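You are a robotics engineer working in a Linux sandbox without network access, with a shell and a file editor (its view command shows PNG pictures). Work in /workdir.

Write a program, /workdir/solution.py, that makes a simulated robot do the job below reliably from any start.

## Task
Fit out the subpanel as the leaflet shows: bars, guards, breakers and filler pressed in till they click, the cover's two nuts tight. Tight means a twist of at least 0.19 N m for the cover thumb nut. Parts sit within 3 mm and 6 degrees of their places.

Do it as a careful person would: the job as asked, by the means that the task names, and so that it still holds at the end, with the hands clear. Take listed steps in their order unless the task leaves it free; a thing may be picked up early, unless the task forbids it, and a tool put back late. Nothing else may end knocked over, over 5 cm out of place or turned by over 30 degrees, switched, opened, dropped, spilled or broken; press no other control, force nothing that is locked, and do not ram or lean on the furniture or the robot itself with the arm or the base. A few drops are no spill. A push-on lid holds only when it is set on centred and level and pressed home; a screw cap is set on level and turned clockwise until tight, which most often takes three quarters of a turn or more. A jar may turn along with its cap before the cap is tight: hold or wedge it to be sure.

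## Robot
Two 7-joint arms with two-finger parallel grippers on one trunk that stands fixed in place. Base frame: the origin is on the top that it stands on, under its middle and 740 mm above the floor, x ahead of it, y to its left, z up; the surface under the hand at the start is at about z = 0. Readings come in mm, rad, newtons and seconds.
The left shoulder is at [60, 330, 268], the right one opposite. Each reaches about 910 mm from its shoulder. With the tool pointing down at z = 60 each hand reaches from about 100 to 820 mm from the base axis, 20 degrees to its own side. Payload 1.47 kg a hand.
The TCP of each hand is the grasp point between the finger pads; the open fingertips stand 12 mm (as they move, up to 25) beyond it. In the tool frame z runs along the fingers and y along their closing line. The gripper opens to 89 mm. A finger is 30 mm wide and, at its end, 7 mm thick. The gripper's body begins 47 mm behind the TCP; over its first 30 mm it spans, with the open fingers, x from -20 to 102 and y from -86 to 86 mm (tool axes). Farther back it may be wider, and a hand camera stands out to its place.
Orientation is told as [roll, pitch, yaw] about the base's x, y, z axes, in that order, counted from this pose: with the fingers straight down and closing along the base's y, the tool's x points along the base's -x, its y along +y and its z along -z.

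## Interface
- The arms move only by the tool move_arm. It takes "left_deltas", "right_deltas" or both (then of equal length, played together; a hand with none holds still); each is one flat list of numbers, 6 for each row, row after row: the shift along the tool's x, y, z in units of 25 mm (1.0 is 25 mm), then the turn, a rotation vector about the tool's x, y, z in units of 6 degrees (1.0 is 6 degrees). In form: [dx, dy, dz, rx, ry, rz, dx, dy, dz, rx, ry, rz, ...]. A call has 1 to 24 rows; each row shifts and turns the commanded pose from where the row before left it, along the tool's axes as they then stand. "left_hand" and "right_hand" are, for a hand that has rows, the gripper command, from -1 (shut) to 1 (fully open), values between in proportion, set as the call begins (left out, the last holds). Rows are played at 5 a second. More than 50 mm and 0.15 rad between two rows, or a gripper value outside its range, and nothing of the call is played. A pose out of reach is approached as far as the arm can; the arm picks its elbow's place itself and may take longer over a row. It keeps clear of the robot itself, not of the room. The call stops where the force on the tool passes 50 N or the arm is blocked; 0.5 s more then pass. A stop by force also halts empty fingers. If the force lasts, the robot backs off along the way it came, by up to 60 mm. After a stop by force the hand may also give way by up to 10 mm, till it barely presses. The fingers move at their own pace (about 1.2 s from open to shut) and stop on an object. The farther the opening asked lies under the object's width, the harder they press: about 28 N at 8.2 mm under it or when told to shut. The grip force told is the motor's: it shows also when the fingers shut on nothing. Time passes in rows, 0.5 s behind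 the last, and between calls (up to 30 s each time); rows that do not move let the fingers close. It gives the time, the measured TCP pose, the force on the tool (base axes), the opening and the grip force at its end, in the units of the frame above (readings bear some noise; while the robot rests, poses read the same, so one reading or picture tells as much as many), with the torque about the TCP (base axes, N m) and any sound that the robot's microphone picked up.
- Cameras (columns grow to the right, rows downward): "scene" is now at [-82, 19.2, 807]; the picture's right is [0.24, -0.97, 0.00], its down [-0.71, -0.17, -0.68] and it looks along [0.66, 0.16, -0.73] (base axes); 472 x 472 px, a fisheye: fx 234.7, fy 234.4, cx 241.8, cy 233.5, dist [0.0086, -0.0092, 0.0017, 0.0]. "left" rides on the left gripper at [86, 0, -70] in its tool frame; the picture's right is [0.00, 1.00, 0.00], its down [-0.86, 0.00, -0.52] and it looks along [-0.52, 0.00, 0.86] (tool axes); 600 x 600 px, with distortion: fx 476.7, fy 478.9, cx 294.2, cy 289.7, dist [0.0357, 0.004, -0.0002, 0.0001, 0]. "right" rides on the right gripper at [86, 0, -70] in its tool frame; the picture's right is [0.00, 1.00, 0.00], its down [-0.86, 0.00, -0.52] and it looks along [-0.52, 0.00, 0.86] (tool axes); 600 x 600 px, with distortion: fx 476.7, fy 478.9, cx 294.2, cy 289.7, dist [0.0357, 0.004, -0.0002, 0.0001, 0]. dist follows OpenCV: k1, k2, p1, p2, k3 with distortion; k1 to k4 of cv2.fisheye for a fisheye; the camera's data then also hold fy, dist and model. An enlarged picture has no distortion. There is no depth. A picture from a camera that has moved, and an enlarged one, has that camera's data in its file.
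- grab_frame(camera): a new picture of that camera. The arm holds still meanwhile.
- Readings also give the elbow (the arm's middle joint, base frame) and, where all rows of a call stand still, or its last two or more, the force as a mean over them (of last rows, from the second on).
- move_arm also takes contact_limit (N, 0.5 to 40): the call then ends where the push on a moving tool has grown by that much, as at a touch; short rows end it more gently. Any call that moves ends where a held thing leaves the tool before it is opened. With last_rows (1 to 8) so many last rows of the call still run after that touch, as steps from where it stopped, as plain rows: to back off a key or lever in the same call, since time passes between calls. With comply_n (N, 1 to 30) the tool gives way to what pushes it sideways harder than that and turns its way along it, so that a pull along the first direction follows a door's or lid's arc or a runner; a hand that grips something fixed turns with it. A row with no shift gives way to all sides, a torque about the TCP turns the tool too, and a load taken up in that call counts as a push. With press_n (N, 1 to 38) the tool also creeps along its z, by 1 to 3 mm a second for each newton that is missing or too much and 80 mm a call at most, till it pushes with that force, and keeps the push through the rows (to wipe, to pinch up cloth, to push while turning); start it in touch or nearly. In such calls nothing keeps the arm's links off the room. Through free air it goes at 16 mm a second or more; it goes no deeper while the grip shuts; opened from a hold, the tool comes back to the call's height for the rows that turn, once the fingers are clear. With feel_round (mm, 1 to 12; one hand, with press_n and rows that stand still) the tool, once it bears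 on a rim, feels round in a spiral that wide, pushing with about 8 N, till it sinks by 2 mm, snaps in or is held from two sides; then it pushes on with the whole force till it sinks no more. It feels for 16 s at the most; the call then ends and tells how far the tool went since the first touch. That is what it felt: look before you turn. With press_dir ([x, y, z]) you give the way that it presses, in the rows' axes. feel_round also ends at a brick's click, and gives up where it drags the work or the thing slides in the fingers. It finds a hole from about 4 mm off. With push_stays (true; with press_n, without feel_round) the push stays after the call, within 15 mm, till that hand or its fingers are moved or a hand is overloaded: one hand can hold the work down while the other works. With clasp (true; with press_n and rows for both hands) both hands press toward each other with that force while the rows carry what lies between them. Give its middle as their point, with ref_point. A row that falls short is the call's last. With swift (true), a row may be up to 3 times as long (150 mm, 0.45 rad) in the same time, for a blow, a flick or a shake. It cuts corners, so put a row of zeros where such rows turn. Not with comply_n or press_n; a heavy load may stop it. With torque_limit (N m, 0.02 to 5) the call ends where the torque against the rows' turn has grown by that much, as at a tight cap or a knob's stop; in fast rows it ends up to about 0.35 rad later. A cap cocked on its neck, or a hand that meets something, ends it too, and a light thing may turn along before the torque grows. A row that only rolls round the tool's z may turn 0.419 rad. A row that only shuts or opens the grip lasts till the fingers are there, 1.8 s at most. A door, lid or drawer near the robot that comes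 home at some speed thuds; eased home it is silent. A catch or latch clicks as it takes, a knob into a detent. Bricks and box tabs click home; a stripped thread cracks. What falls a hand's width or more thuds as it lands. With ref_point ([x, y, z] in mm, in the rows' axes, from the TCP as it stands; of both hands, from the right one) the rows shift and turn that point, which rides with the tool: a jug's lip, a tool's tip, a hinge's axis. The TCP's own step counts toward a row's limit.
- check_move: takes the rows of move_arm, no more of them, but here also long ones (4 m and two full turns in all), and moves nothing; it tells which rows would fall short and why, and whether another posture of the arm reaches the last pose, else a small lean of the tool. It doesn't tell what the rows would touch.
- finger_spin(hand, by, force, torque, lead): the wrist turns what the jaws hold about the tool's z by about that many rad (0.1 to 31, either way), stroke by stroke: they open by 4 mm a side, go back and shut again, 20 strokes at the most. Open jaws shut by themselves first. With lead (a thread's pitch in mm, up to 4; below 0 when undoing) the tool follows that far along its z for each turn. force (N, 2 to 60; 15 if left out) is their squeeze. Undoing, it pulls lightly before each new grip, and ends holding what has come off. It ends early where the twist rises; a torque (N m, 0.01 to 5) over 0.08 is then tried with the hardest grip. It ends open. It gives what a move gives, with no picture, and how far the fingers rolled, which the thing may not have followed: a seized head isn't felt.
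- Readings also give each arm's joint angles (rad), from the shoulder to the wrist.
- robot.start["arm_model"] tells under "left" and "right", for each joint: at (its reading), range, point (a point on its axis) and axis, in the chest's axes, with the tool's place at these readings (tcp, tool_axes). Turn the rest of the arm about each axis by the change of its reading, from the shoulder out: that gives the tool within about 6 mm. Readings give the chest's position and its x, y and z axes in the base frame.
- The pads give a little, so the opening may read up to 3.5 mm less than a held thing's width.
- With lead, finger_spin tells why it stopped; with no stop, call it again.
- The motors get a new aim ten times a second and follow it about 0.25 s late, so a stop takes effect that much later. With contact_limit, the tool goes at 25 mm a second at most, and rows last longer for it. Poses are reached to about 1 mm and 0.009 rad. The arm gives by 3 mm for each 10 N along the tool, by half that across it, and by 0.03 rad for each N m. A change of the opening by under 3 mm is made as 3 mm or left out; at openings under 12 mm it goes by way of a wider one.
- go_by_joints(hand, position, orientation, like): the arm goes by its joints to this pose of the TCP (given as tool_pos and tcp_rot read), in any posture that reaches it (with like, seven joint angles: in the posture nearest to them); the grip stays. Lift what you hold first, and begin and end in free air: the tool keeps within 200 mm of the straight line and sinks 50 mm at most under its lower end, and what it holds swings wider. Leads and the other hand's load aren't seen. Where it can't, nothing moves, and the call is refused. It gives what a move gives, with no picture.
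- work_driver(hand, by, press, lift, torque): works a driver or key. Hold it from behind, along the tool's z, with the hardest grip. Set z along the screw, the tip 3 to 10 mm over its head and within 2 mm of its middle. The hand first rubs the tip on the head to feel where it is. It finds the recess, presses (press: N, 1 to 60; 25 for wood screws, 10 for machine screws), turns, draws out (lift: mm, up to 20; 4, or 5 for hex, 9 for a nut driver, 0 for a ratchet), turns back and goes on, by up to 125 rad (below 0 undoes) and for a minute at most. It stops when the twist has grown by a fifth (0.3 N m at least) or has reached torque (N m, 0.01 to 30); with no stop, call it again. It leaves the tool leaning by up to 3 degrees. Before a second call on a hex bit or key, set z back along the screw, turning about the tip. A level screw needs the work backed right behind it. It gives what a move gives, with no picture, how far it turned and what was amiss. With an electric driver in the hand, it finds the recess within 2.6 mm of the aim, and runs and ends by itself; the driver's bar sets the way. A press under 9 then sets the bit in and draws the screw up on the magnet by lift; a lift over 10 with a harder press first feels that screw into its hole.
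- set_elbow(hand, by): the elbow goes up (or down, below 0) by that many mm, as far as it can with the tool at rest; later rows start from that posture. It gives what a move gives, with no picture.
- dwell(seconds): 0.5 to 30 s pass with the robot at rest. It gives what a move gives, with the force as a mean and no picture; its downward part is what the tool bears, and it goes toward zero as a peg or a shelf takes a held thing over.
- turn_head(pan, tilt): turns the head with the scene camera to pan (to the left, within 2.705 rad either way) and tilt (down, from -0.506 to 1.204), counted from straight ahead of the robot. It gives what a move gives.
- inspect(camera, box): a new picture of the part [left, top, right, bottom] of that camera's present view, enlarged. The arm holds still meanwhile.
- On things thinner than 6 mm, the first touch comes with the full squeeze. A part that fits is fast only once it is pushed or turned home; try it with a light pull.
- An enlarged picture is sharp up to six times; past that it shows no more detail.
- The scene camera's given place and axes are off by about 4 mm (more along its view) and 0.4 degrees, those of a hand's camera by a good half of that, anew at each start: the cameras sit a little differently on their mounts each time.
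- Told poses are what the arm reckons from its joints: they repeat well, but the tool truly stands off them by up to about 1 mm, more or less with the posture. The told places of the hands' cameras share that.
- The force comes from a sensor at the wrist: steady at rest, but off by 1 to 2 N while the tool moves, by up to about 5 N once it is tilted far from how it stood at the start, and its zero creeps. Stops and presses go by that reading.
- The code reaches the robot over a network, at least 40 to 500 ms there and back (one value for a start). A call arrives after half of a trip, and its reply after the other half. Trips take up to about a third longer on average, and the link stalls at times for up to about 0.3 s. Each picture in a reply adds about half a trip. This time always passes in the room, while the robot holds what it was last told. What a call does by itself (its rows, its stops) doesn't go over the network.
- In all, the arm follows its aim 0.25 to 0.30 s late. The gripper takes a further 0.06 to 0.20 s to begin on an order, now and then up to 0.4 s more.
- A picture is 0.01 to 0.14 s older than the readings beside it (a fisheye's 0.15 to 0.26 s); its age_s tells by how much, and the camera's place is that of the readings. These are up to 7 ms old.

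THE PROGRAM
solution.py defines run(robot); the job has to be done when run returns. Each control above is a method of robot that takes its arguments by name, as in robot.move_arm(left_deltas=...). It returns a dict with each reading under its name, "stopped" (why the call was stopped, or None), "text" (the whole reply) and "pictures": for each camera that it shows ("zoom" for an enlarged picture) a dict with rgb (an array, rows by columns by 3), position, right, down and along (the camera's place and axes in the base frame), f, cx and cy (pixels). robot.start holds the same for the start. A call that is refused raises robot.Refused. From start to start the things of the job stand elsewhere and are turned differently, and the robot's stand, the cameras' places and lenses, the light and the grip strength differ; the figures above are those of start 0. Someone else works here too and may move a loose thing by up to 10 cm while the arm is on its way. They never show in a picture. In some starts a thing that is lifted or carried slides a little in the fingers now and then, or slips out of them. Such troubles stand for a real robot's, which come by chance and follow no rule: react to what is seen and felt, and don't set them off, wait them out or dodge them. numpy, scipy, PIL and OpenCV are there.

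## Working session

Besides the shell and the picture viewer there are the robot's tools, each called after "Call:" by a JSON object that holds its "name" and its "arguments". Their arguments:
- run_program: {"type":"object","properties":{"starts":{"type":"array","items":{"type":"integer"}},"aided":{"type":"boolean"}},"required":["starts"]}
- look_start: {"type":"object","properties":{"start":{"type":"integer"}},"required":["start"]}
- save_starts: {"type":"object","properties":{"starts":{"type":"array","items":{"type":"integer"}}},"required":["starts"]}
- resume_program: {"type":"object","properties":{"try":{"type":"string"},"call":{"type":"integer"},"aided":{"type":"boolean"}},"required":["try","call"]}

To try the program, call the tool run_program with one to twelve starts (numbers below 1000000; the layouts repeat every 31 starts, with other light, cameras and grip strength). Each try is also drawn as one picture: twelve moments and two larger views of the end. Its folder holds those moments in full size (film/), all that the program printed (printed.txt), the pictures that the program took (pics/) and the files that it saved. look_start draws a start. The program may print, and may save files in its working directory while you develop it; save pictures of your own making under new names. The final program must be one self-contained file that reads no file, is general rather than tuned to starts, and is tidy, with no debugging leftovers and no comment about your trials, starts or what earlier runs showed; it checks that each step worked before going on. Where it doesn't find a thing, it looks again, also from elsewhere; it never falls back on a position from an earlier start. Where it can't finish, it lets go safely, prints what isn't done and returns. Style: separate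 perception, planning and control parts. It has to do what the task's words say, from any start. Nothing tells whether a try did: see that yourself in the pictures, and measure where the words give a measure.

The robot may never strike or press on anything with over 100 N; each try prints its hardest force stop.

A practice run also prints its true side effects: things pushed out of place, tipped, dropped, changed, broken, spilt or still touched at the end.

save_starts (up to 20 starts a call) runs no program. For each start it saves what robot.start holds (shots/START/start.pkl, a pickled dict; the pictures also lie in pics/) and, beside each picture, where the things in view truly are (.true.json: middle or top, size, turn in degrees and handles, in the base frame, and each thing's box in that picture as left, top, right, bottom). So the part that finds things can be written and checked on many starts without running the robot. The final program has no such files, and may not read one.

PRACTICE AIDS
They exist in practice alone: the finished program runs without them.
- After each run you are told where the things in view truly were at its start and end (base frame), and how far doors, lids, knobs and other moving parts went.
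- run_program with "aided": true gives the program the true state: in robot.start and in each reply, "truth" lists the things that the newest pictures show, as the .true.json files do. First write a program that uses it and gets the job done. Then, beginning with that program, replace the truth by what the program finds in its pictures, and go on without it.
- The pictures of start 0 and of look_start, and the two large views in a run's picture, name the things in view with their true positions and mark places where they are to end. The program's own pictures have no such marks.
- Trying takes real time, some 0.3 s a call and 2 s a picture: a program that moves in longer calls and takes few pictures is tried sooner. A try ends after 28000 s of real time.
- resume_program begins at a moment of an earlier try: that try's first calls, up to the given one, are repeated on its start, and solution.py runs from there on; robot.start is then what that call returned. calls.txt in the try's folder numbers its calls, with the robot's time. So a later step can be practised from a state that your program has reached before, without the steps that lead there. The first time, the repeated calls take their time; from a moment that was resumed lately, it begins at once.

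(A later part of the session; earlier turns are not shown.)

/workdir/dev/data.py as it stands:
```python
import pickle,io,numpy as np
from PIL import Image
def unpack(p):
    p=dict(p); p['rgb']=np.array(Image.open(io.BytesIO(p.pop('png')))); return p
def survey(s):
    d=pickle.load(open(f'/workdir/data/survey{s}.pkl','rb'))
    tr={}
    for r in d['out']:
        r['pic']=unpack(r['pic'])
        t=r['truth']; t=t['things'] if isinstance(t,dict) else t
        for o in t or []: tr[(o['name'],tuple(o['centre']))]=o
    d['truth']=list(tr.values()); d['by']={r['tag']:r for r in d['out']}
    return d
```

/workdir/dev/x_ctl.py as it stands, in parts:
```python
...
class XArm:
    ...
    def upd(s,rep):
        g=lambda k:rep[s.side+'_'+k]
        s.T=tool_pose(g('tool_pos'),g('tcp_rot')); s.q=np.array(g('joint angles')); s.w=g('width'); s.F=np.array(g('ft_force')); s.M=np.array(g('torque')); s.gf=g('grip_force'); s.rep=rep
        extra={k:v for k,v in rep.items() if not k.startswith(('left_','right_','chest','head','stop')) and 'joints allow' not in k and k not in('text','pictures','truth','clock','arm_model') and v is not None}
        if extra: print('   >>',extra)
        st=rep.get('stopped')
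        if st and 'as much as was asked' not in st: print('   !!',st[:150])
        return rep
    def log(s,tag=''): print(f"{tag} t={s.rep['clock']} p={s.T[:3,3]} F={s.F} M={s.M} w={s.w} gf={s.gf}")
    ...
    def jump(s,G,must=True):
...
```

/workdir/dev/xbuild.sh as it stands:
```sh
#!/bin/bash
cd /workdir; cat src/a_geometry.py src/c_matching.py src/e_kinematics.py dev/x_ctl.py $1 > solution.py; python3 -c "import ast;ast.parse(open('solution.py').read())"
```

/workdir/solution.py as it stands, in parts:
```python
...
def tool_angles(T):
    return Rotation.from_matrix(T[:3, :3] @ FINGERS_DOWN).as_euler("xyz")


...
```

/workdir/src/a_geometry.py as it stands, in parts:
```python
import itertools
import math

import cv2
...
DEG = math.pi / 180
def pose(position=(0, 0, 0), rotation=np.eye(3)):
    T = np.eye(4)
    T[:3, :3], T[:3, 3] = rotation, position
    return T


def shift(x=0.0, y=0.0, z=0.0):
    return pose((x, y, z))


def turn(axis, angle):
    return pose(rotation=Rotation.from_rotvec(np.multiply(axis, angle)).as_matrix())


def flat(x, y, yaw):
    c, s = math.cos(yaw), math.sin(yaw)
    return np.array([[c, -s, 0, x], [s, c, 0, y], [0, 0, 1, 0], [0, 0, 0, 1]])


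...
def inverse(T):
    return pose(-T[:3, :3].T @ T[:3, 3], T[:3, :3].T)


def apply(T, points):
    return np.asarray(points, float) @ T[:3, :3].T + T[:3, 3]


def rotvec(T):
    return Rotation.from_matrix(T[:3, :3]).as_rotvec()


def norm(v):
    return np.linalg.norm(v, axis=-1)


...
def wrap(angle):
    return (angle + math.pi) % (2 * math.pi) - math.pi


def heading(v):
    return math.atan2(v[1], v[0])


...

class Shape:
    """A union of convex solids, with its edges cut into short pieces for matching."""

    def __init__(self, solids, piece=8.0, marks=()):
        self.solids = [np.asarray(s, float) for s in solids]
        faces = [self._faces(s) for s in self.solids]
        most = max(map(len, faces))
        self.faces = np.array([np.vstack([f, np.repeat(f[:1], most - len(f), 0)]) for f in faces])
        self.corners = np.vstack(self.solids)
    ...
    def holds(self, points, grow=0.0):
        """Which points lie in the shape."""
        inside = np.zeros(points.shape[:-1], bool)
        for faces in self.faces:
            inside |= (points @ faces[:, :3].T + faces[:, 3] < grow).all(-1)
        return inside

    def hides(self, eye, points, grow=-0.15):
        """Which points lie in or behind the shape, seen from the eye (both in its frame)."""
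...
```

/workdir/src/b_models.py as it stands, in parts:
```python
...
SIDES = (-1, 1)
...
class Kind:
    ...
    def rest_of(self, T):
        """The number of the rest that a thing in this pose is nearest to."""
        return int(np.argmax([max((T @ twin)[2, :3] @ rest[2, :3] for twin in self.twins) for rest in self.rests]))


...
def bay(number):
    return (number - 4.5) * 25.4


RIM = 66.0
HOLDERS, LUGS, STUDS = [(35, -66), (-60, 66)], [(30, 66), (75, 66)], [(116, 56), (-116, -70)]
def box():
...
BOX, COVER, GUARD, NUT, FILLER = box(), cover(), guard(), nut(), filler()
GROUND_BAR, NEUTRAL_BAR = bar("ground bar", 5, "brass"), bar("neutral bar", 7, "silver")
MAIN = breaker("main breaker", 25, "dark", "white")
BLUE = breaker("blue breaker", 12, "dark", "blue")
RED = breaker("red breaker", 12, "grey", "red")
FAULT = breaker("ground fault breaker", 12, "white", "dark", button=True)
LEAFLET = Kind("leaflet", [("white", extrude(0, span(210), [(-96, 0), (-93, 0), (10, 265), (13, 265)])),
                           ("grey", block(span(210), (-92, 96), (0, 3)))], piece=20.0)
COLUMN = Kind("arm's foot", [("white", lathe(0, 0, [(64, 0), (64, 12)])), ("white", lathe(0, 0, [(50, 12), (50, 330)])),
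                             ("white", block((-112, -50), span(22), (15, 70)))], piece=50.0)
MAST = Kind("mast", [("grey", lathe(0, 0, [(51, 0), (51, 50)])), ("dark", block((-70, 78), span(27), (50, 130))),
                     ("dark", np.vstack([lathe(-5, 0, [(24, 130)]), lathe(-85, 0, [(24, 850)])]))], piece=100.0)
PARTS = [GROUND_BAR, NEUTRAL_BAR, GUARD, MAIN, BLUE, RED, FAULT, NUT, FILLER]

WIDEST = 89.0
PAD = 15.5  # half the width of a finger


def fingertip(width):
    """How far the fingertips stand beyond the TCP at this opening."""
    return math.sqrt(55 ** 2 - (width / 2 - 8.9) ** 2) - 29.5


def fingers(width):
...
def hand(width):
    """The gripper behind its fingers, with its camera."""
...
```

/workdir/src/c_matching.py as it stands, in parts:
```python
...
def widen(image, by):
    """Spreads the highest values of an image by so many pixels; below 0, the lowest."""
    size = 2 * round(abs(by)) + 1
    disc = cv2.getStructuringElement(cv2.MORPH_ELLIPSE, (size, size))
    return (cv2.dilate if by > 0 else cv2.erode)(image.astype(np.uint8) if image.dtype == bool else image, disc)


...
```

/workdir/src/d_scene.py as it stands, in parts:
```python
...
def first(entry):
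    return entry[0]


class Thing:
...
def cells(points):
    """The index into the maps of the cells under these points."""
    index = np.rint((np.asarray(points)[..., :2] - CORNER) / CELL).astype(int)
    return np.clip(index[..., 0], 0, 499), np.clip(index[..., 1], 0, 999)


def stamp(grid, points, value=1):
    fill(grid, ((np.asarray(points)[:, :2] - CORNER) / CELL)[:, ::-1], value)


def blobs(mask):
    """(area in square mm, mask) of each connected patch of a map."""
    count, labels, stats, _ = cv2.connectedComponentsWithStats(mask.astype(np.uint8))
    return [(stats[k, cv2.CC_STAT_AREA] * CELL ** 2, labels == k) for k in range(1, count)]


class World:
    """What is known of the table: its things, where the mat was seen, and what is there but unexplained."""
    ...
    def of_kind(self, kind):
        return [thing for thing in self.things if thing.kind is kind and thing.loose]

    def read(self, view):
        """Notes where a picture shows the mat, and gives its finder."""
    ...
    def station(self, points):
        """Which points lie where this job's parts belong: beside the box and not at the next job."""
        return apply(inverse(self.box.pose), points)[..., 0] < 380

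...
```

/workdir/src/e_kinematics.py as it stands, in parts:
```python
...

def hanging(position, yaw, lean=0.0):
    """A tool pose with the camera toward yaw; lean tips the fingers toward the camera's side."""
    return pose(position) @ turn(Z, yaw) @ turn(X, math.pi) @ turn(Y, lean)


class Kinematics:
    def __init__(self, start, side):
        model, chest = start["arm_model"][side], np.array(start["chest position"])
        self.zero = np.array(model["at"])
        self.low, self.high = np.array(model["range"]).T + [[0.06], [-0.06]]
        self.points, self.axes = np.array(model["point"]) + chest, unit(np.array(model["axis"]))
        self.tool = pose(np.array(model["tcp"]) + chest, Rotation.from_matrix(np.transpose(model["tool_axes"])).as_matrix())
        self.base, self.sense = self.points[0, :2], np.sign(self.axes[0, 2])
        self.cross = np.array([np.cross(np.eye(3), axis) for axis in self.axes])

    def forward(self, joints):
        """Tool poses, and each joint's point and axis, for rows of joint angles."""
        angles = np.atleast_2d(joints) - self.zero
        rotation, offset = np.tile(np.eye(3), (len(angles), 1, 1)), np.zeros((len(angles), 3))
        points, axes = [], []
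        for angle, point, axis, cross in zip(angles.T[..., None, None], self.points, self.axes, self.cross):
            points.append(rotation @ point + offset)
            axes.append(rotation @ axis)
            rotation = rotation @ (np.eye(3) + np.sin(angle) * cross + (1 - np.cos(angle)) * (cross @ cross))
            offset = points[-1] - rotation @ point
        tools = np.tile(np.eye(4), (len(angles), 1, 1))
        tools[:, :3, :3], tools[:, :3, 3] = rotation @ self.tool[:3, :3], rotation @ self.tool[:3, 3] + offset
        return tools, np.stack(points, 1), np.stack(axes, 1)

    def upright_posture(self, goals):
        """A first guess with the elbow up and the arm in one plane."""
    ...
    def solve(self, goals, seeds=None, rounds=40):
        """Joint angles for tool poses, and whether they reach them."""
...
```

```bash
cd /workdir; python3 - <<'E'
p='src/a_geometry.py'; s=open(p).read()
s=s.replace("import itertools\nimport math\n","import functools\nimport itertools\nimport math\nfrom collections import namedtuple\n")
s=s.replace('''class Shape:''','''def surface(solids, spacing):
    """Points spread over these solids' faces, their corners among them."""
    points = list(solids)
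    for a, b, c in np.vstack([solid[ConvexHull(solid).simplices] for solid in solids]):
        count = math.ceil(1.5 * max(norm(b - a), norm(c - a), norm(c - b)) / spacing)
        weights = np.mgrid[:count + 1, :count + 1].reshape(2, -1).T / count
        points.append(a + weights[weights.sum(1) <= 1] @ [b - a, c - a])
    points = np.vstack(points)
    return points[np.unique(np.floor(points / spacing), axis=0, return_index=True)[1]]


class Shape:''')
s=s.replace('''def rotvec(T):''','''def apply_each(poses, points):
    """The points under each of several poses."""
    return points @ poses[:, :3, :3].transpose(0, 2, 1) + poses[:, None, :3, 3]


def raised(T, by):
    return shift(z=by) @ T


def rotvec(T):''')
open(p,'w').write(s)
p='src/b_models.py'; s=open(p).read()
s=s.replace('''WIDEST = 89.0
''','''WIDEST = 89.0
CAMERA = pose((86, 0, -70), turn(Y, -0.5434)[:3, :3] @ turn(Z, math.pi / 2)[:3, :3])  # in the tool's frame
''')
s+='''

def hanging(position, yaw, lean=0.0):
    """A tool pose with the camera toward yaw; lean tips the fingers toward the camera's side."""
    return pose(position) @ turn(Z, yaw) @ turn(X, math.pi) @ turn(Y, lean)


Grip = namedtuple("Grip", "tool width")  # the tool's pose in the thing's frame, and the thing's width there
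Step = namedtuple("Step", "name kind seat grips")


def from_above(width, tip, places, yaws=(0, math.pi)):
    """Grips with the fingertips at this height of a part, which leave them room at its seat."""
    return [Grip(hanging((x, y, tip + fingertip(width)), yaw), width) for x, y in places for yaw in yaws]


def leaflet_steps():
    along_bar = from_above(13, 6, [(x, 0) for x in (0, -10, 10, -20, 20)])
    by_handle = from_above(9, 65, [(0, 2.5)])
    steps = [Step(kind.name, kind, shift(*at, 37), along_bar) for kind, at in zip((GROUND_BAR, NEUTRAL_BAR), HOLDERS)]
    steps += [Step(f"{which} guard", GUARD, shift(*at, 39), from_above(22, 5, [(0, 0)], (math.pi / 2, -math.pi / 2)))
              for which, at in zip(("left", "right"), LUGS)]
    steps += [Step(MAIN.name, MAIN, shift(bay(1.5), 0, 19), by_handle)]
    steps += [Step(f"{kind.name} in bay {n}", kind, shift(bay(n), 0, 19), by_handle) for kind, n in ((BLUE, 3), (BLUE, 6), (RED, 4), (RED, 5))]
    steps += [Step(FAULT.name, FAULT, shift(bay(7), 0, 19), from_above(42, 50, [(5, 0)]))]
    steps += [Step(COVER.name, COVER, shift(z=RIM), from_above(12, 7, [(0, -44)]))]
    steps += [Step(f"{which} nut", NUT, shift(*at, RIM + 2), from_above(22, 3, [(0, 0)], np.arange(4) * math.pi / 2))
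              for which, at in zip(("far", "near"), STUDS)]
    return steps + [Step(FILLER.name, FILLER, shift(bay(8), 0, RIM - 4), from_above(32, 9.5, [(4.5, 0)]))]
'''
open(p,'w').write(s)
p='src/e_kinematics.py'; s=open(p).read()
a=s.index('def hanging'); b=s.index('class Kinematics')
s=s[:a]+s[b:]
open(p,'w').write(s)
E
cat > src/f_planner.py <<'E'


# =============================================================================
# Planning, part 2: room for the gripper, grips, places to turn a part over, routes
# =============================================================================

Move = namedtuple("Move", "side grip opening goal final")  # goal: the thing's pose when it is let go
Route = namedtuple("Route", "lift waypoints")  # straight up to lift, then by the joints through (pose, joints)


@functools.cache
def gripper_points(*widths):
    """Points on the fingers, and on the rest of the gripper, at these openings."""
    return (surface([solid for width in widths for solid in fingers(width)], 5),
            surface([solid for width in widths for solid in hand(width)], 12))


@functools.cache
def skin(kind):
    return surface(kind.shape.solids, 10)


class Relief:
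    """The height of whatever stands on each cell of the table."""

    def __init__(self, world, but=None):
        self.height = np.zeros(world.clear.shape, np.float32)
        layers = []
        for thing in world.things:
            for solid in thing.kind.shape.solids if thing is not but else ():
                corners = apply(thing.pose, solid)
                top = corners[:, 2].max()
                if thing.kind in (LEAFLET, MAST):  # these slant
                    cloud = (corners[:, None] + np.linspace(0, 1, 60)[:, None, None, None] * (corners - corners[:, None])).reshape(-1, 3)
                    layers += [(z, cloud[cloud[:, 2] > z - 15]) for z in np.arange(top, 0, -15)]
                else:
                    layers.append((top, corners))
        for top, corners in sorted(layers, key=first):
            stamp(self.height, corners, float(top))
        for area, patch in blobs(world.strange):
            self.height[patch] = np.maximum(self.height[patch], 280 if area > 25000 else 100 if area > 6000 else 75 if area > 900 else 20)
        self.widened = {}

    def over(self, points, margin):
        """How high each point is over everything within margin mm of it sideways."""
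        if margin not in self.widened:
            self.widened[margin] = widen(self.height, margin / CELL)
        return points[..., 2] - self.widened[margin][cells(points)]

    def room(self, tools, widths, sideways=2):
        """For each tool pose: how far the gripper could sink before it comes too near something."""
        tips, body = gripper_points(*widths)
        return np.concatenate([np.minimum(self.over(apply_each(some, tips), sideways).min(1) - 2,
                                          self.over(apply_each(some, body), sideways + 4).min(1) - 6)
                               for some in np.array_split(tools, 1 + len(tools) // 400)])


@functools.cache
def all_grips(kind):
    """Every way to pinch such a thing: arrays of tool poses, widths, firmness and a number for each direction."""
    tools, widths, firmness, family = [], [], [], []
    weight = np.mean([solid.mean(0) for solid in kind.shape.solids[:4]], 0) if kind.radius < 55 else kind.middle
    for (axis, solid), angle in itertools.product(kind.pinches, np.arange(48) * 7.5 * DEG):
        low, high, across = solid.min(0), solid.max(0), np.eye(3)[axis]
        middle, width = (low + high) / 2, high[axis] - low[axis]
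        if width > WIDEST - 10:
            continue
        face = np.stack(np.meshgrid(*[[0] if k == axis else np.arange(-half + 1.5, half - 1, 1.5)
                                      for k, half in enumerate((high - low) / 2)]), -1).reshape(-1, 3)
        ahead = apply(turn(across, angle), np.roll(across, 1))
        aside = np.cross(across, ahead)
        u, v, centre = face @ aside, face @ ahead, (weight - middle) @ np.transpose([aside, ahead])
        offsets, depths = np.arange(-45, 46, 2.5), v.min() + np.arange(3, 36, 1.5)
        beside, within = (np.abs(u - offsets[:, None]) < PAD - 1) * 1.0, (v < depths[:, None]).T * 1.0
        count = np.maximum(beside @ within, 1e-3)
        lever = np.hypot(beside * u @ within / count - centre[0], beside * v @ within / count - centre[1])
        firm = np.log(np.minimum(count * 2.25, 300) / 300) - lever / 80
        i, j = np.nonzero(count * 2.25 > 40)
        for s in SIDES:
            some = np.tile(pose(rotation=np.transpose([s * aside, s * across, ahead])), (len(i), 1, 1)).astype(np.float32)
            some[:, :3, 3] = middle + offsets[i, None] * aside + (depths[j, None] - fingertip(width)) * ahead
            family.append(np.full(len(i), len(tools)))
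            tools.append(some)
            widths.append(np.full(len(i), width))
            firmness.append(firm[i, j])
    return [np.concatenate(values) for values in (tools, widths, firmness, family)]


def lowest_point(T, grips, widths):
    """How high over the table the gripper's lowest corner is, for grips on a thing in this pose."""
    heights = np.zeros(len(grips))
    for width in np.unique(widths):
        corners = np.vstack(fingers(width) + [solid + (0, 0, 3) for solid in hand(min(width + 14, WIDEST))])
        up = T[2] @ grips[widths == width]
        heights[widths == width] = (up[:, :3] @ corners[ConvexHull(corners).vertices].T).min(1) + up[:, 3]
    return heights


def fits_round(kind, T, grip, opening):
    """Whether the open gripper slides down past a thing in this pose, and then shuts on the right faces."""
    outside = apply(grip.tool, np.vstack(gripper_points(opening)))
    nearly_shut = apply(grip.tool, gripper_points(grip.width + 6)[0])
    return not (kind.shape.hides(1e5 * T[2, :3], outside, 2.5).any() or kind.shape.holds(nearly_shut, 2.5).any())


class Planner:
    def __init__(self, start, world):
        self.world, self.arms = world, {side: Kinematics(start, side) for side in ("left", "right")}
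        self.refused = []  # (side, tool pose) that the robot would not or could not take

    # ---- reach

    def link_room(self, side, joints, relief):
        """How far the forearm and the wrist could sink."""
        tools, points, axes = self.arms[side].forward(joints)
        forearm = points[:, 4, None] + np.arange(0, 301, 50)[:, None] * axes[:, 4, None]
        wrist = tools[:, None, :3, 3] - np.arange(165, 260, 45)[:, None] * tools[:, None, :3, 2]
        return np.minimum(relief.over(forearm, 56).min(1) - 62, relief.over(wrist, 46).min(1) - 52)

    def reach(self, side, tools, relief, rise=70):
        """Joint angles for tool poses, and how awkward each is: infinite if the arm can't go there and rise from there."""
        arm, tools = self.arms[side], np.reshape(tools, (-1, 4, 4))
        best, least = np.zeros((len(tools), 7)), np.full(len(tools), np.inf)
        for swivel in (0.0, 0.9, -0.9):
            todo = np.nonzero(np.isinf(least) & (norm(tools[:, :2, 3] - 150 * tools[:, :2, 2] - arm.base) < 790))[0]
            if not len(todo):
                break
            joints, low_ok = arm.solve(tools[todo], arm.upright_posture(tools[todo]) + swivel * np.array([0, 0, 0, 0, 1, 0, 0]))
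            above, high_ok = arm.solve(raised(tools[todo], rise), joints, 8)
            spare = np.minimum(joints - arm.low, arm.high - joints).min(1)
            bent = np.minimum(np.abs(joints[:, 5]), np.abs(above[:, 5]))
            good = low_ok & high_ok & (np.abs(above - joints).max(1) < 0.7) & (spare > 0.03) & (self.link_room(side, joints, relief) > 0)
            cost = 3 * (np.maximum(0, 0.4 - bent) + np.maximum(0, 0.3 - spare) + np.maximum(0, 0.9 - joints[:, 3]))
            best[todo], least[todo] = joints, np.where(good, cost, np.inf)
        for other, T in self.refused:
            alike = (norm(tools[:, :3, 3] - T[:3, 3]) < 40) & (np.abs(tools[:, :3, :3] - T[:3, :3]).max((1, 2)) < 0.1)
            least[alike & (other == side)] = np.inf
        return best, least

    def viewpoints(self, side, point, distance, joints, tilts=(0.0, 0.35, 0.6)):
        """Tool poses from which the hand's camera looks at a point, the handiest first."""
        relief, tools, costs = Relief(self.world), [], []
        for tilt, yaw in itertools.product(tilts, np.arange(12) * 30 * DEG):
            tool = hanging((0, 0, 0), yaw, 0.5434 - tilt)
            camera = tool @ CAMERA
            tools.append(pose(point - distance * camera[:3, 2] - camera[:3, 3]) @ tool)
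            costs.append(2 * (tilt - tilts[0]) ** 2)
        tools = np.array(tools)
        postures, awkward = self.reach(side, tools, relief, 20)
        costs = costs + awkward + 0.1 * norm(postures - joints)
        eyes = (tools @ CAMERA)[:, None, :3, 3]
        in_sight = relief.over(point + np.linspace(0.3, 1, 30)[:, None] * (eyes - point), 30).min(1) > 0
        costs = np.where(relief.room(tools, (WIDEST,), 12) > 15, costs + 3 * ~in_sight, np.inf)
        return [tools[k] for k in np.argsort(costs) if np.isfinite(costs[k])]

    def nearest_sides(self, point):
        return sorted(self.arms, key=lambda side: norm(point[:2] - self.arms[side].base) - 250 * (side == "left"))

    # ---- routes

    def route(self, side, tool, joints, goal, width, load=None, but=None):
        """A way from a pose to somewhere straight over the goal; load: points of what is held, in the tool's frame."""
        relief, arm, width = Relief(self.world, but), self.arms[side], 10 * math.ceil(width / 10) - 1
        cloud = np.vstack(gripper_points(width) + (() if load is None else (load,)))

        def headroom(postures):
            points = apply_each(arm.forward(postures)[0], cloud)
            return np.minimum(relief.over(points, 14).min(1) - 15, self.link_room(side, postures, relief) - 5)

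        def free(a, b):
            room = headroom(np.linspace(a, b, 4 + int(np.abs(b - a).max() / 0.05)))
            return room.min() >= min(0, room[0], room[-1]) - 1

        def lifted(T, height):
            return raised(T, max(0, height - apply(T, cloud)[:, 2].min()))

        def clear_height(T):
            points = apply(T, cloud)
            return min(130, points[:, 2].min() - relief.over(points, 14).min() + 20)

        target, awkward = self.reach(side, goal, relief, 20)
        for height in (55, 90, 125, 180, 250, 320) if np.isfinite(awkward[0]) else ():
            start, end = lifted(tool, max(height, clear_height(tool))), lifted(goal, max(height, clear_height(goal)))
            (a, b), ok = arm.solve([start, end], [joints, target[0]], 8)
            if start[2, 3] < tool[2, 3] + 1:
                start, a, ok[0] = tool, joints, True
            if not ok.all():
                continue
            detours = [] if height < 125 else [
                np.array([(1 - share) * a[0] + share * b[0], shoulder, 0, elbow, 0, 1.0, (1 - roll) * a[6] + roll * b[6]])
                for shoulder, elbow in ((0.0, 2.0), (-0.3, 2.0), (0.1, 1.5)) for share, roll in ((0.5, 0.5), (0, 0), (1, 1), (0, 1), (1, 0))]
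            for path in [[a, b]] + [[a, via, b] for via in detours]:
                if all(free(p, q) for p, q in zip(path, path[1:])):
                    stages = np.vstack([np.linspace(p, q, 2 + int(np.abs(q - p)[:6].max() / 0.9))[1:] for p, q in zip(path, path[1:])])
                    return Route(start, list(zip(list(arm.forward(stages)[0][:-1]) + [end], stages)))
        return None

    # ---- moves

    def final_moves(self, kind, T, step, relief):
        """Grips that take a part from where it lies straight to its seat, the best first."""
        seat, found = self.world.box.pose @ step.seat, []
        twins = kind.twins[:len(kind.twins) // 2] if kind is NUT else kind.twins
        grips = [(twin, grip, number) for number, grip in enumerate(step.grips) for twin in twins]
        picks = np.array([T @ twin @ grip.tool for twin, grip, _ in grips])
        sets = np.array([seat @ grip.tool for grip in step.grips])
        width = step.grips[0].width
        crowded = relief.over(apply_each(sets, gripper_points(width)[1]), 4).min(1) < 2
        for extra, side in itertools.product((14, 8), self.arms):
            opening = max(width + extra, 18)
            usable = np.nonzero(relief.room(picks, (width, opening), 4 if extra > 8 else 2) > 0)[0]
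            if len(usable):
                before, pick_cost = self.reach(side, picks[usable], relief)
                after, set_cost = self.reach(side, sets, relief)
                for k, posture, cost in zip(usable, before, pick_cost):
                    twin, grip, number = grips[k]
                    cost += set_cost[number] + 0.08 * norm(after[number] - posture) + norm(grip.tool[:2, 3]) / 40
                    if np.isfinite(cost) and not crowded[number]:
                        move = Move(side, Grip(twin @ grip.tool, width), opening, seat @ inverse(twin), True)
                        found.append((cost + (extra < 14) + 0.5 * (side == "right"), move))
        return [move for _, move in sorted(found, key=first)]

    def pickable(self, kind, T, rest, relief):
        """(cost, side, grip, opening) for grips that can take a thing where it lies and set it down in this rest."""
        tools, widths, firmness, family = all_grips(kind)
        at_pick, at_rest = T[2] @ tools, rest[2] @ tools
        keep = np.nonzero((at_pick[:, 2] < 0.01) & (at_rest[:, 2] < 0.01) & (np.abs(at_pick[:, 1]) < 0.6) & (np.abs(at_rest[:, 1]) < 0.1))[0]
        spare = np.minimum(*(lowest_point(P, tools[keep], widths[keep]) for P in (T, rest)))
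        keep, spare = keep[spare > 2.5], spare[spare > 2.5]
        costs = -firmness[keep] - 0.05 * np.minimum(spare, 8) + 0.25 * (2 + at_pick[keep, 2] + at_rest[keep, 2]) ** 2
        found = []
        for number in np.unique(family[keep]):
            order = np.nonzero(family[keep] == number)[0]
            order = order[np.argsort(costs[order])]
            order = order[np.unique(np.floor(tools[keep[order], :3, 3] / 6), axis=0, return_index=True)[1]]
            order = order[np.argsort(costs[order])][:25]
            width = float(widths[keep[order[0]]])
            for extra in (14, 8):
                opening = min(width + extra, WIDEST)
                roomy = order[relief.room(T @ tools[keep[order]], (width, opening), 4 if extra > 8 else 2) > 0]
                grips = ((k, Grip(pose(tools[keep[k], :3, 3], Rotation.from_matrix(tools[keep[k], :3, :3]).as_matrix()), width)) for k in roomy[:12])
                good = next(((k, grip) for k, grip in grips if all(fits_round(kind, P, grip, opening) for P in (T, rest))), None)
                if good:
                    found.append((costs[good[0]] + 0.4 * (extra < 14), good[1], opening))
                    break
        options = []
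        for side in self.arms if found else ():
            _, awkward = self.reach(side, [T @ grip.tool for _, grip, _ in found], relief)
            options += [(cost + 0.5 * more + 0.6 * (side == "right"), side, grip, opening)
                        for (cost, grip, opening), more in zip(found, awkward) if np.isfinite(more)]
        return sorted(options, key=first)

    def places(self, side, kind, rest, grip, opening, near, relief):
        """Poses in this rest, on bare mat, in which the held thing can be set down; the best first."""
        world, base = self.world, self.arms[side].base
        held = rest @ grip.tool
        footprint = norm(apply(rest, kind.shape.corners)[:, :2]).max()
        bare = (world.clear | (relief.height == 0) & ~world.strange & (norm(CELLS - near[:2]) < kind.radius)) & (relief.height == 0)
        free = cv2.distanceTransform((widen(widen(bare, 2), -2) & world.table).astype(np.uint8), cv2.DIST_L2, 5)[::8, ::8] * CELL - footprint
        spots = np.dstack([CELLS[::8, ::8], np.zeros(free.shape)])
        distance = norm(spots[..., :2] - base)
        usable = (free > 15) & (distance > 200) & (distance < 720) & world.station(spots)
        usable &= widen(world.table, -(footprint + 35) / CELL)[::8, ::8] > 0
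        spots, free, distance = spots[usable], free[usable], distance[usable]
        costs = (norm(spots - near) + norm(spots - world.box.pose[:3, 3])) / 700 + np.maximum(0, 45 - free) / 30 + np.maximum(0, distance - 600) / 150
        yaws = np.arange(24) * 15 * DEG
        costs = costs[:, None] + np.zeros(len(yaws))
        if held[2, 2] > -0.75:  # a tool that lies nearly level has to point away from the shoulder
            turned = np.abs(wrap(heading(held[:3, 2]) + yaws - np.arctan2(*(spots[:, :2] - base).T[::-1])[:, None]))
            costs += np.where((turned < 110 * DEG) & (distance[:, None] > 330), np.maximum(0, 520 - distance[:, None]) / 150, np.inf)
        order = np.argsort(costs, None)[:np.isfinite(costs).sum()]
        for batch in np.array_split(order, 1 + len(order) // 500) if len(order) else ():
            i, j = np.unravel_index(batch, costs.shape)
            goals = np.array([flat(*spots[a, :2], yaws[b]) for a, b in zip(i, j)]) @ rest
            roomy = np.nonzero(relief.room(goals @ grip.tool, (grip.width, opening), 8) > 0)[0]
            if len(roomy):
                _, awkward = self.reach(side, goals[roomy] @ grip.tool, relief)
                for k in np.argsort(costs[i, j][roomy] + awkward)[:np.isfinite(awkward).sum()]:
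                    yield goals[roomy[k]]

    def moves(self, thing, step):
        """First moves of the ways to bring a part to its seat, the shortest ways first."""
        relief = Relief(self.world, thing)
        for detours in range(4):
            yield from self._moves(thing.kind, thing.pose, step, relief, detours)

    def _moves(self, kind, T, step, relief, detours):
        if not detours:
            yield from self.final_moves(kind, T, step, relief)
            return
        now = kind.rest_of(T)
        rests = [0] if detours == 1 and kind is not NEUTRAL_BAR else range(len(kind.rests))
        options = [(cost + 0.3 * (number > 0) + 0.3 * (number == now), number, side, grip, opening)
                   for number in rests for cost, side, grip, opening in self.pickable(kind, T, kind.rests[number], relief)[:5]]
        for _, number, side, grip, opening in sorted(options, key=first):
            tried = []
            for goal in self.places(side, kind, kind.rests[number], grip, opening, apply(T, kind.middle), relief):
                if all(norm(goal[:3, 3] - other[:3, 3]) > 60 or np.abs(goal - other)[:3, :3].max() > 0.4 for other in tried):
                    tried.append(goal)
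                    if next(self._moves(kind, goal, step, relief, detours - 1), None):
                        yield Move(side, grip, opening, goal, False)
                    if len(tried) >= (12 if detours == 1 else 3):
                        break
E
cat > dev/t_plan.py <<'E'
import sys; sys.path.insert(0,'/workdir/dev')
from lib import *
from data import survey
KINDS={k.name:k for k in PARTS+[BOX,COVER,LEAFLET,COLUMN,MAST]}
def load(s):
    things,clear,strange,table=pickle.load(open(f'/workdir/data/world{s}.pkl','rb'))
    w=World([Thing(KINDS[n],T,l) for n,T,l in things if not(l and T[0,3]<-50)]); w.clear,w.strange,w.table=clear,strange,table; w.box=[t for t in w.things if t.kind is BOX][0]
    w.strange&=widen(table,-8)>0
    st=pickle.load(open(f'/workdir/data/survey{s}.pkl','rb'))['start']
    return w,Planner(st,w)
def lean(T): return math.degrees(math.atan2(T[2,0],-T[2,2]))
if __name__=='__main__':
  for s in map(int,sys.argv[1:]):
    w,P=load(s); out=[]
    for step in leaflet_steps():
        c=w.of_kind(step.kind)
        if not c: continue
        th=c[0]; t0=time.time(); d=[]; at=th.middle
        for _ in range(5):
            m=next(P.moves(th,step),None)
            if m is None: d.append('FAIL(%d,%d r%d)'%(*th.middle[:2],th.kind.rest_of(th.pose))); break
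            if m.final: d.append('F' if m.side=='left' else 'Fr'); break
            d.append('%s%d:%.0f>%.0f/w%.0f'%('' if m.side=='left' else 'R',th.kind.rest_of(m.goal),lean(th.pose@m.grip.tool),lean(m.goal@m.grip.tool),m.grip.width)); th.pose=m.goal
        th.pose=w.box.pose@step.seat; th.loose=False; w.clear|=(norm(CELLS-at[:2])<th.kind.radius*(0.8 if th.kind is COVER else 1))&w.table
        dt=time.time()-t0
        if d!=['F'] or dt>3: out.append(step.kind.name[:3]+'['+' '.join(d)+']'+('%.0fs'%dt if dt>5 else ''))
    print(s,*out,flush=True)
E
export OMP_NUM_THREADS=1 OPENBLAS_NUM_THREADS=1; time (timeout 500 python3 dev/t_plan.py 1 5 10 & timeout 500 python3 dev/t_plan.py 3 19 20; wait)
```

```text
3 gro[FAIL(475,28 r1)] neu[FAIL(330,196 r1)] mai[0:-0>90/w42 F] blu[1:-30>-30/w72 0:-30>60/w72 F]5s blu[0:52>-38/w72 F] red[1:0>0/w72 0:-0>90/w42 F] red[0:-23>67/w72 F] gro[0:52>-38/w72 F] nut[0:-38>-38/w22 F] nut[Fr] fil[0:7>7/w52 F]
19 gro[FAIL(360,71 r1)] neu[FAIL(414,353 r1)] gua[0:7>7/w22 F] gua[0:-38>-38/w22 F] mai[0:-23>67/w72 F] blu[0:-30>60/w72 F] blu[0:52>-38/w72 F] red[0:-23>67/w72 F] red[1:7>7/w72 0:-0>90/w42 F] gro[0:45>-45/w42 F] cov[FAIL(294,-473 r0)] fil[0:-7>-7/w52 F]
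1 gro[FAIL(41,607 r1)]56s neu[FAIL(160,790 r1)]5s mai[FAIL(463,374 r1)] blu[0:-23>67/w72 F] blu[0:-23>67/w72 F] red[0:-38>52/w72 F] red[0:-0>90/w42 F] nut[FAIL(181,296 r0)] fil[FAIL(139,388 r0)]
real	8m20.014s
user	16m28.402s
sys	0m0.925s
```

```bash
cd /workdir; export OMP_NUM_THREADS=1 OPENBLAS_NUM_THREADS=1; cat > /tmp/b1.py <<'E'
import sys; sys.path.insert(0,'/workdir/dev')
from t_plan import *
w,P=load(19); steps=leaflet_steps()
for k in (2,10,13):
    st=steps[k]; th=w.of_kind(st.kind)[0]; R=Relief(w,th); print(st.name,th.middle)
    picks=np.array([th.pose@tw@g.tool for g in st.grips for tw in th.kind.twins]); wd=st.grips[0].width
    sets=np.array([w.box.pose@st.seat@g.tool for g in st.grips])
    print(R.room(picks,(wd,wd+8)))
    for side in P.arms: print(side,P.reach(side,picks,R)[1],P.reach(side,sets,R)[1])
    q,ok=P.arms['left'].solve(picks); print(q,ok,P.link_room('left',q,R))
th=w.of_kind(GROUND_BAR)[0]; R=Relief(w,th)
for r in range(3):
    t=time.time(); o=P.pickable(th.kind,th.pose,th.kind.rests[r],R); print(r,time.time()-t,[(round(c,2),s,round(lean(th.pose@g.tool)),g.width,op) for c,s,g,op in o][:6])
E
python3 /tmp/b1.py
```

```text
left guard [ 198.66 -141.13    9.5 ]
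[ -6.6 -25.3  -6.6 -25.3  -6.6 -25.3  -6.6 -25.3]
left [0. 0. 0. 0. 0. 0. 0. 0.] [0. 0.]
right [inf inf inf inf inf inf inf inf] [inf inf]
[[ 1.28  0.39 -0.    2.16 -0.    0.59 -2.23]
 [ 1.28  0.39 -0.    2.16 -0.    0.59 -0.65]
 [ 1.28  0.39 -0.    2.16 -0.    0.59  0.92]
 [ 1.28  0.39 -0.    2.16 -0.    0.59  2.49]
 [ 1.28  0.39 -0.    2.16 -0.    0.59  0.92]
 [ 1.28  0.39 -0.    2.16 -0.    0.59  2.49]
 [ 1.28  0.39 -0.    2.16 -0.    0.59 -2.23]
 [ 1.28  0.39 -0.    2.16 -0.    0.59 -0.65]] [ True  True  True  True  True  True  True  True] [77.16 77.16 77.16 77.16 77.16 77.16 77.16 77.16]
cover [ 294.11 -473.51   11.  ]
[4.93 4.93]
left [inf inf] [0. 0.]
right [inf inf] [inf inf]
[[ 1.24  1.32 -0.    0.52  0.    1.26  2.73]
 [ 1.24  1.32 -0.    0.52  0.    1.26 -0.41]] [False False] [144.88 144.88]
filler [278.51 318.52   9.  ]
[7.5 7.5 7.5 7.5]
left [inf inf inf inf] [0. 0.]
right [0. 0. 0. 0.] [inf inf]
[[ 0.01 -0.47  0.06  3.1   0.06  0.47  2.99]
 [ 0.05 -0.41 -0.    3.1   0.    0.44 -0.1 ]
 [ 0.05 -0.47 -0.    3.1   0.    0.46 -0.11]
 [ 0.01 -0.42  0.07  3.1   0.06  0.45  2.99]] [False False False False] [-12.86  26.7  -12.88  26.69]
0 0.07736086845397949 []
1 1.0002844333648682 []
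2 0.11778473854064941 []
```

```bash
cd /workdir; export OMP_NUM_THREADS=1 OPENBLAS_NUM_THREADS=1; cat > /tmp/b2.py <<'E'
import sys; sys.path.insert(0,'/workdir/dev')
from t_plan import *
w,P=load(19); k=P.arms['left']; rng=np.random.default_rng(0)
for r in (100,130,160,200,240,280):
  for ln in (0,-20):
    G=hanging((60+r,330,30),0,ln*DEG)
    seeds=rng.uniform([-1.5,-1,-2,1.5,-3,-1.5,-3],[1.5,1,2,3,3,2,3],(300,7))
    q,ok=k.solve(np.tile(G,(300,1,1)),seeds,40); q=q[ok]
    T,p,a=k.forward(q); good=(p[:,3,2]>300); q=q[good]
    if len(q):
        u=q[np.unique(np.round(q/1.2),axis=0,return_index=True)[1]]; u=u[np.argsort(np.abs(u[:,2]))]
        print(r,ln,len(q),*[str(x) for x in u[:3]])
    else: print(r,ln,0)
E
python3 /tmp/b2.py
cat > dev/exp3.py <<'E'
def run(robot):
    L,R=XArm(robot,'left'),XArm(robot,'right')
    R.jump(hanging((68,-730,380),-1.57)); L.grip(36)
    def chk(A,G):
        D=inverse(A.C)@G; t=robot.check_move(**{A.side+'_deltas':[*(D[:3,3]/25),*(rotvec(D)/(6*DEG))]})['text']; print('    chk',t[:230].replace('\n',' '))
    for r,ln,yaw in((260,0,0),(220,0,0),(180,0,0),(150,0,0),(120,0,0),(120,-20,0),(100,-25,0),(180,0,1.57),(150,0,3.1)):
        G=hanging((60+r,330,130),yaw,ln*DEG)
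        L.jump(hanging((400,330,200),0.3))
        try:
            L.upd(robot.go_by_joints(hand='left',position=list(G[:3,3]),orientation=list(tool_angles(G)))); L.C=G; print(r,ln,yaw,'ok',L.q); chk(L,up(-100,G))
        except robot.Refused as e:
            print(r,ln,yaw,'REF',str(e)[:120]); chk(L,up(-100,G))
    L.jump(hanging((400,330,200),0.3)); L.jump(hanging((68,730,380),1.57))
    for p,yaw,ln in(((250,330),0.8,0),((180,330),0,0),((160,300),0,0),((148,345),0,0),((148,345),0.9,20),((130,229),1.5,0),((95,483),1.4,30)):
        G=hanging((*p,130),yaw,ln*DEG); R.jump(hanging((400,0,200),0.3))
        try:
            R.upd(robot.go_by_joints(hand='right',position=list(G[:3,3]),orientation=list(tool_angles(G)))); R.C=G; print('R',p,yaw,ln,'ok',R.q); chk(R,up(-100,G))
        except robot.Refused as e:
            print('R',p,yaw,ln,'REF',str(e)[:120])
E
cat > dev/xbuild.sh <<'E'
#!/bin/bash
cd /workdir; cat src/[a-f]*.py dev/x_ctl.py $1 > solution.py; python3 -c "import ast;ast.parse(open('solution.py').read())"
E
sed -i 's/^BOX=flat.*//; s/; print(.jump.,ok,q\[0\].*return True/; return True/' dev/x_ctl.py; dev/xbuild.sh dev/exp3.py
```

```text
100 0 23 [ 0.35 -0.28 -0.24  3.02  2.97 -0.39 -2.86] [-0.59 -0.3   0.39  3.03 -2.85 -0.41  2.65] [ 0.7  -0.32 -0.46  3.04  2.78 -0.42 -2.55]
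100 -20 25 [-1.02  0.32  1.17  2.77  2.74 -0.64 -2.6 ] [ 1.84 -1.14 -1.57  2.91  2.06 -1.17 -1.7 ] [-1.84 -1.13  1.57  2.91 -2.06 -1.16  1.71]
130 0 8 [-0.41 -0.17  0.33  2.92 -2.99 -0.39  2.92] [ 0.63 -0.19 -0.5   2.93  2.9  -0.39 -2.79] [ 1.04 -0.28 -0.79  2.96  2.66 -0.43 -2.43]
130 -20 17 [-0.99  0.43  1.16  2.68  2.63 -0.71 -2.48] [ 1.24  1.07 -1.52  2.79 -2.09 -1.14  1.81] [-1.87 -1.4   1.6   2.83 -1.95 -1.42  1.65]
160 0 10 [ 0.87 -0.1  -0.79  2.82  2.96 -0.4  -2.89] [-1.5  -0.39  1.19  2.91 -2.36 -0.52  2.09] [-1.58 -0.53  1.23  2.95 -2.18 -0.62  1.88]
160 -20 112 [ 0.   -0.33 -0.    3.02 -0.    0.8   0.  ] [ 0.86 -0.55 -1.06  2.99 -0.62  0.94  0.45] [ 1.01  0.59 -1.22  2.6  -2.48 -0.83  2.32]
200 0 17 [ 1.78 -0.65 -1.46  2.83  2.05 -0.74 -1.83] [-1.78 -0.65  1.46  2.83 -2.05 -0.75  1.83] [ 1.81 -1.   -1.47  2.87  1.83 -1.05 -1.64]
200 -20 132 [-0.   -0.18  0.    2.89  0.    0.79 -0.  ] [-0.41  0.4   0.49  2.39  2.91 -0.76 -2.87] [ 0.51  0.42 -0.61  2.4  -2.84 -0.77  2.79]
240 0 137 [-0.01 -0.31  0.01  3.06  0.01  0.4  -0.  ] [-0.58 -0.38  0.78  3.03  0.61  0.47 -0.4 ] [ 0.88 -0.54 -1.16  2.99 -0.95  0.62  0.63]
240 -20 150 [ 0.   -0.06 -0.    2.75 -0.    0.79  0.  ] [-1.46 -1.31  1.56  2.64  1.16  1.56 -0.91] [-1.69  1.    1.57  2.66 -1.    1.3   0.79]
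280 0 119 [ 0.   -0.16 -0.    2.92 -0.    0.38  0.  ] [-0.34  0.26  0.41  2.4   2.93 -0.51 -2.9 ] [-0.56  0.3   0.67  2.41  2.77 -0.53 -2.73]
280 -20 137 [ 0.    0.05 -0.    2.62  0.    0.82 -0.  ] [ 0.32  0.58 -0.42  2.08 -2.89 -0.9   2.88] [ 0.66  0.07 -0.65  2.61  0.06  0.82 -0.04]
```

Call:
{"name": "run_program", "arguments": {"starts": [3]}}

```text
start 3: the program ran to its end; ended at 64 s after 46 calls; force stops 0; side effects: none; picture: runs/014_start3/film.png
truly, at the start (base frame, mm): subpanel cover middle [287.0, -370.0, 11.0], turned -168.0 degrees; neutral bar middle [334.0, 186.0, 7.0], turned -69.0 degrees; ground bar middle [476.0, 26.0, 7.0], turned -124.0 degrees; lug guard middle [183.0, 19.0, 10.0], turned 153.0 degrees; lug guard middle [487.0, 386.0, 10.0], turned 178.0 degrees; main breaker middle [466.0, 164.0, 25.0], turned -29.0 degrees; blue-handled breaker middle [444.0, 282.0, 12.0], turned -156.0 degrees; red-handled breaker middle [308.0, 407.0, 12.0], turned 15.0 degrees; red-handled breaker middle [470.0, -89.0, 12.0], turned 97.0 degrees; blue-handled breaker middle [39.0, 200.0, 12.0], turned 161.0 degrees; ground fault breaker middle [627.0, 287.0, 12.0], turned 167.0 degrees; filler plate middle [144.0, 121.0, 9.0], turned 64.0 degrees; subpanel leaflet middle [634.0, -20.0, 133.0], turned -90.0 degrees
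truly, at the end (base frame, mm): subpanel cover middle [287.0, -370.0, 11.0], turned -168.0 degrees; neutral bar middle [334.0, 186.0, 7.0], turned -69.0 degrees; ground bar middle [476.0, 26.0, 7.0], turned -124.0 degrees; lug guard middle [183.0, 19.0, 10.0], turned 153.0 degrees; lug guard middle [487.0, 386.0, 10.0], turned 178.0 degrees; main breaker middle [466.0, 164.0, 25.0], turned -29.0 degrees; blue-handled breaker middle [444.0, 282.0, 12.0], turned -156.0 degrees; red-handled breaker middle [308.0, 407.0, 12.0], turned 15.0 degrees; red-handled breaker middle [470.0, -89.0, 12.0], turned 97.0 degrees; blue-handled breaker middle [39.0, 200.0, 12.0], turned 161.0 degrees; ground fault breaker middle [627.0, 287.0, 12.0], turned 167.0 degrees; filler plate middle [144.0, 121.0, 9.0], turned 64.0 degrees; subpanel leaflet middle [634.0, -20.0, 133.0], turned -90.0 degrees
grip 36 t=5.8 p=[419.2 271.8 330.2] F=[-0.1 -0.1  0. ] M=[ 0.01 -0.01  0.  ] w=36.1 gf=0.1
260 0 0 ok [ 0.01 -0.62 -0.01  2.89 -0.01  0.87  0.01]
    chk every row is in reach
220 0 0 ok [ 0.28 -0.87 -0.32  3.   -0.29  1.02  0.23]
    chk every row is in reach
180 0 0 ok [ 0.88 -1.55 -0.88  3.02 -0.88  1.64  0.79]
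    chk every row is in reach
150 0 0 ok [ 0.68 -1.63 -0.71  3.11 -0.72  1.65  0.65]
    chk left hand would fall short: row 1 (row 1: joint 2, 4 at its end (1 is at the shoulder); short by 55.0 mm and 0.0 rad; another posture of the arm reaches the last pose)
120 0 0 REF it found no way there; nothing moved
    chk left hand would fall short: row 1 (row 1: joint 2, 4 at its end (1 is at the shoulder); short by 55.0 mm and 0.052 rad; no clear posture reaches the last pose from here; it does with the tool turned by [-0.192, 0.192, 0.0] rad abo
120 -20 0 ok [ 0.03 -0.94 -0.03  3.   -0.02  1.42  0.02]
    chk every row is in reach
100 -25 0 ok [-0.03 -0.93  0.03  3.01  0.02  1.49 -0.02]
    chk left hand would fall short: row 1 (row 1: the arm would meet the robot's body; short by 80.0 mm and 0.0 rad; another posture of the arm reaches the last pose)
180 0 1.57 ok [-0.4  -1.21  0.47  3.09  0.46  1.26  1.2 ]
    chk every row is in reach
150 0 3.1 REF it found no way there; nothing moved
    chk left hand would fall short: row 1 (row 1: joint 4, 7 at its end (1 is at the shoulder); short by 50.0 mm and 0.541 rad; no clear posture reaches the last pose from here; it does with the tool turned by [-0.349, 0.384, 0.0] rad abo
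R (250, 330) 0.8 0 ok [ 1.07  0.94  0.43  0.98 -0.36  1.29  0.64]
    chk every row is in reach
R (180, 330) 0 0 REF it found no way there; nothing moved
R (160, 300) 0 0 REF it found no way there; nothing moved
R (148, 345) 0 0 REF it found no way there; nothing moved
R (148, 345) 0.9 20 REF it found no way there; nothing moved
R (130, 229) 1.5 0 REF it found no way there; nothing moved
R (95, 483) 1.4 30 REF it found no way there; nothing moved
```

```bash
cd /workdir; cat > dev/exp4.py <<'E'
import re
def run(robot):
    L,R=XArm(robot,'left'),XArm(robot,'right')
    R.jump(hanging((68,-730,380),-1.57)); L.grip(36); rng=np.random.default_rng(0); k=L.kin
    def rows(A,Gs):
        out=[];C=A.C
        for G in Gs: D=inverse(C)@G; out+=[*(D[:3,3]/25),*(rotvec(D)/(6*DEG))]; C=G
        return out
    def goto(q):
        for p in np.linspace(L.q,q,2+int(np.abs(q-L.q)[:6].max()/0.9))[1:]:
            G=k.forward(p)[0][0]
            L.upd(robot.go_by_joints(hand='left',position=list(G[:3,3]),orientation=list(tool_angles(G)),like=list(p))); L.C=G
    for flip in(0,1):
      for yaw,tilt in((0,0),(90,0),(180,0),(0,20),(90,20),(180,20),(0,35),(90,35),(180,35),(90,50)):
        O=turn(Y,tilt*DEG)@hanging((0,0,0),yaw*DEG)
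        G=pose((60+230,330,160))@O
        seeds=rng.uniform([-1.5,-1,-2,1.5,-3,-1.5,-3],[1.5,1,2,3,3,2,3],(200,7))
        q,ok=k.solve(np.tile(G,(200,1,1)),seeds,40); q=q[ok&((q[:,5]<0)==flip)&(k.forward(q)[1][:,3,2]>300)]
        if not len(q): print(flip,yaw,tilt,'none'); continue
        q=q[np.argmin(np.abs(q[:,2])+3*np.maximum(0,np.abs(q[:,[4,6]])-2.7).sum(1))]
        try:
            hi=k.solve(pose((450,330,330))@O,q)[0][0]
            goto(hi); goto(q)
        except robot.Refused as e: print(flip,yaw,tilt,'REF',q,str(e)[:60]); L.jump(hanging((450,330,330),0),False); continue
        t=robot.check_move(left_deltas=rows(L,[pose((60+230,330,30))@O,pose((60+40,330,30))@O]))['text']
        m=re.findall(r'row (\d): ([^;]*); short by ([\d.]+)',t)
        print(flip,yaw,tilt,L.q.round(1),[(a,b.replace(' (1 is at the shoulder)','')[-22:],40+float(c)) for a,b,c in m] or t[:100])
        goto(hi)
E
dev/xbuild.sh dev/exp4.py
```

```text
(no output)
```

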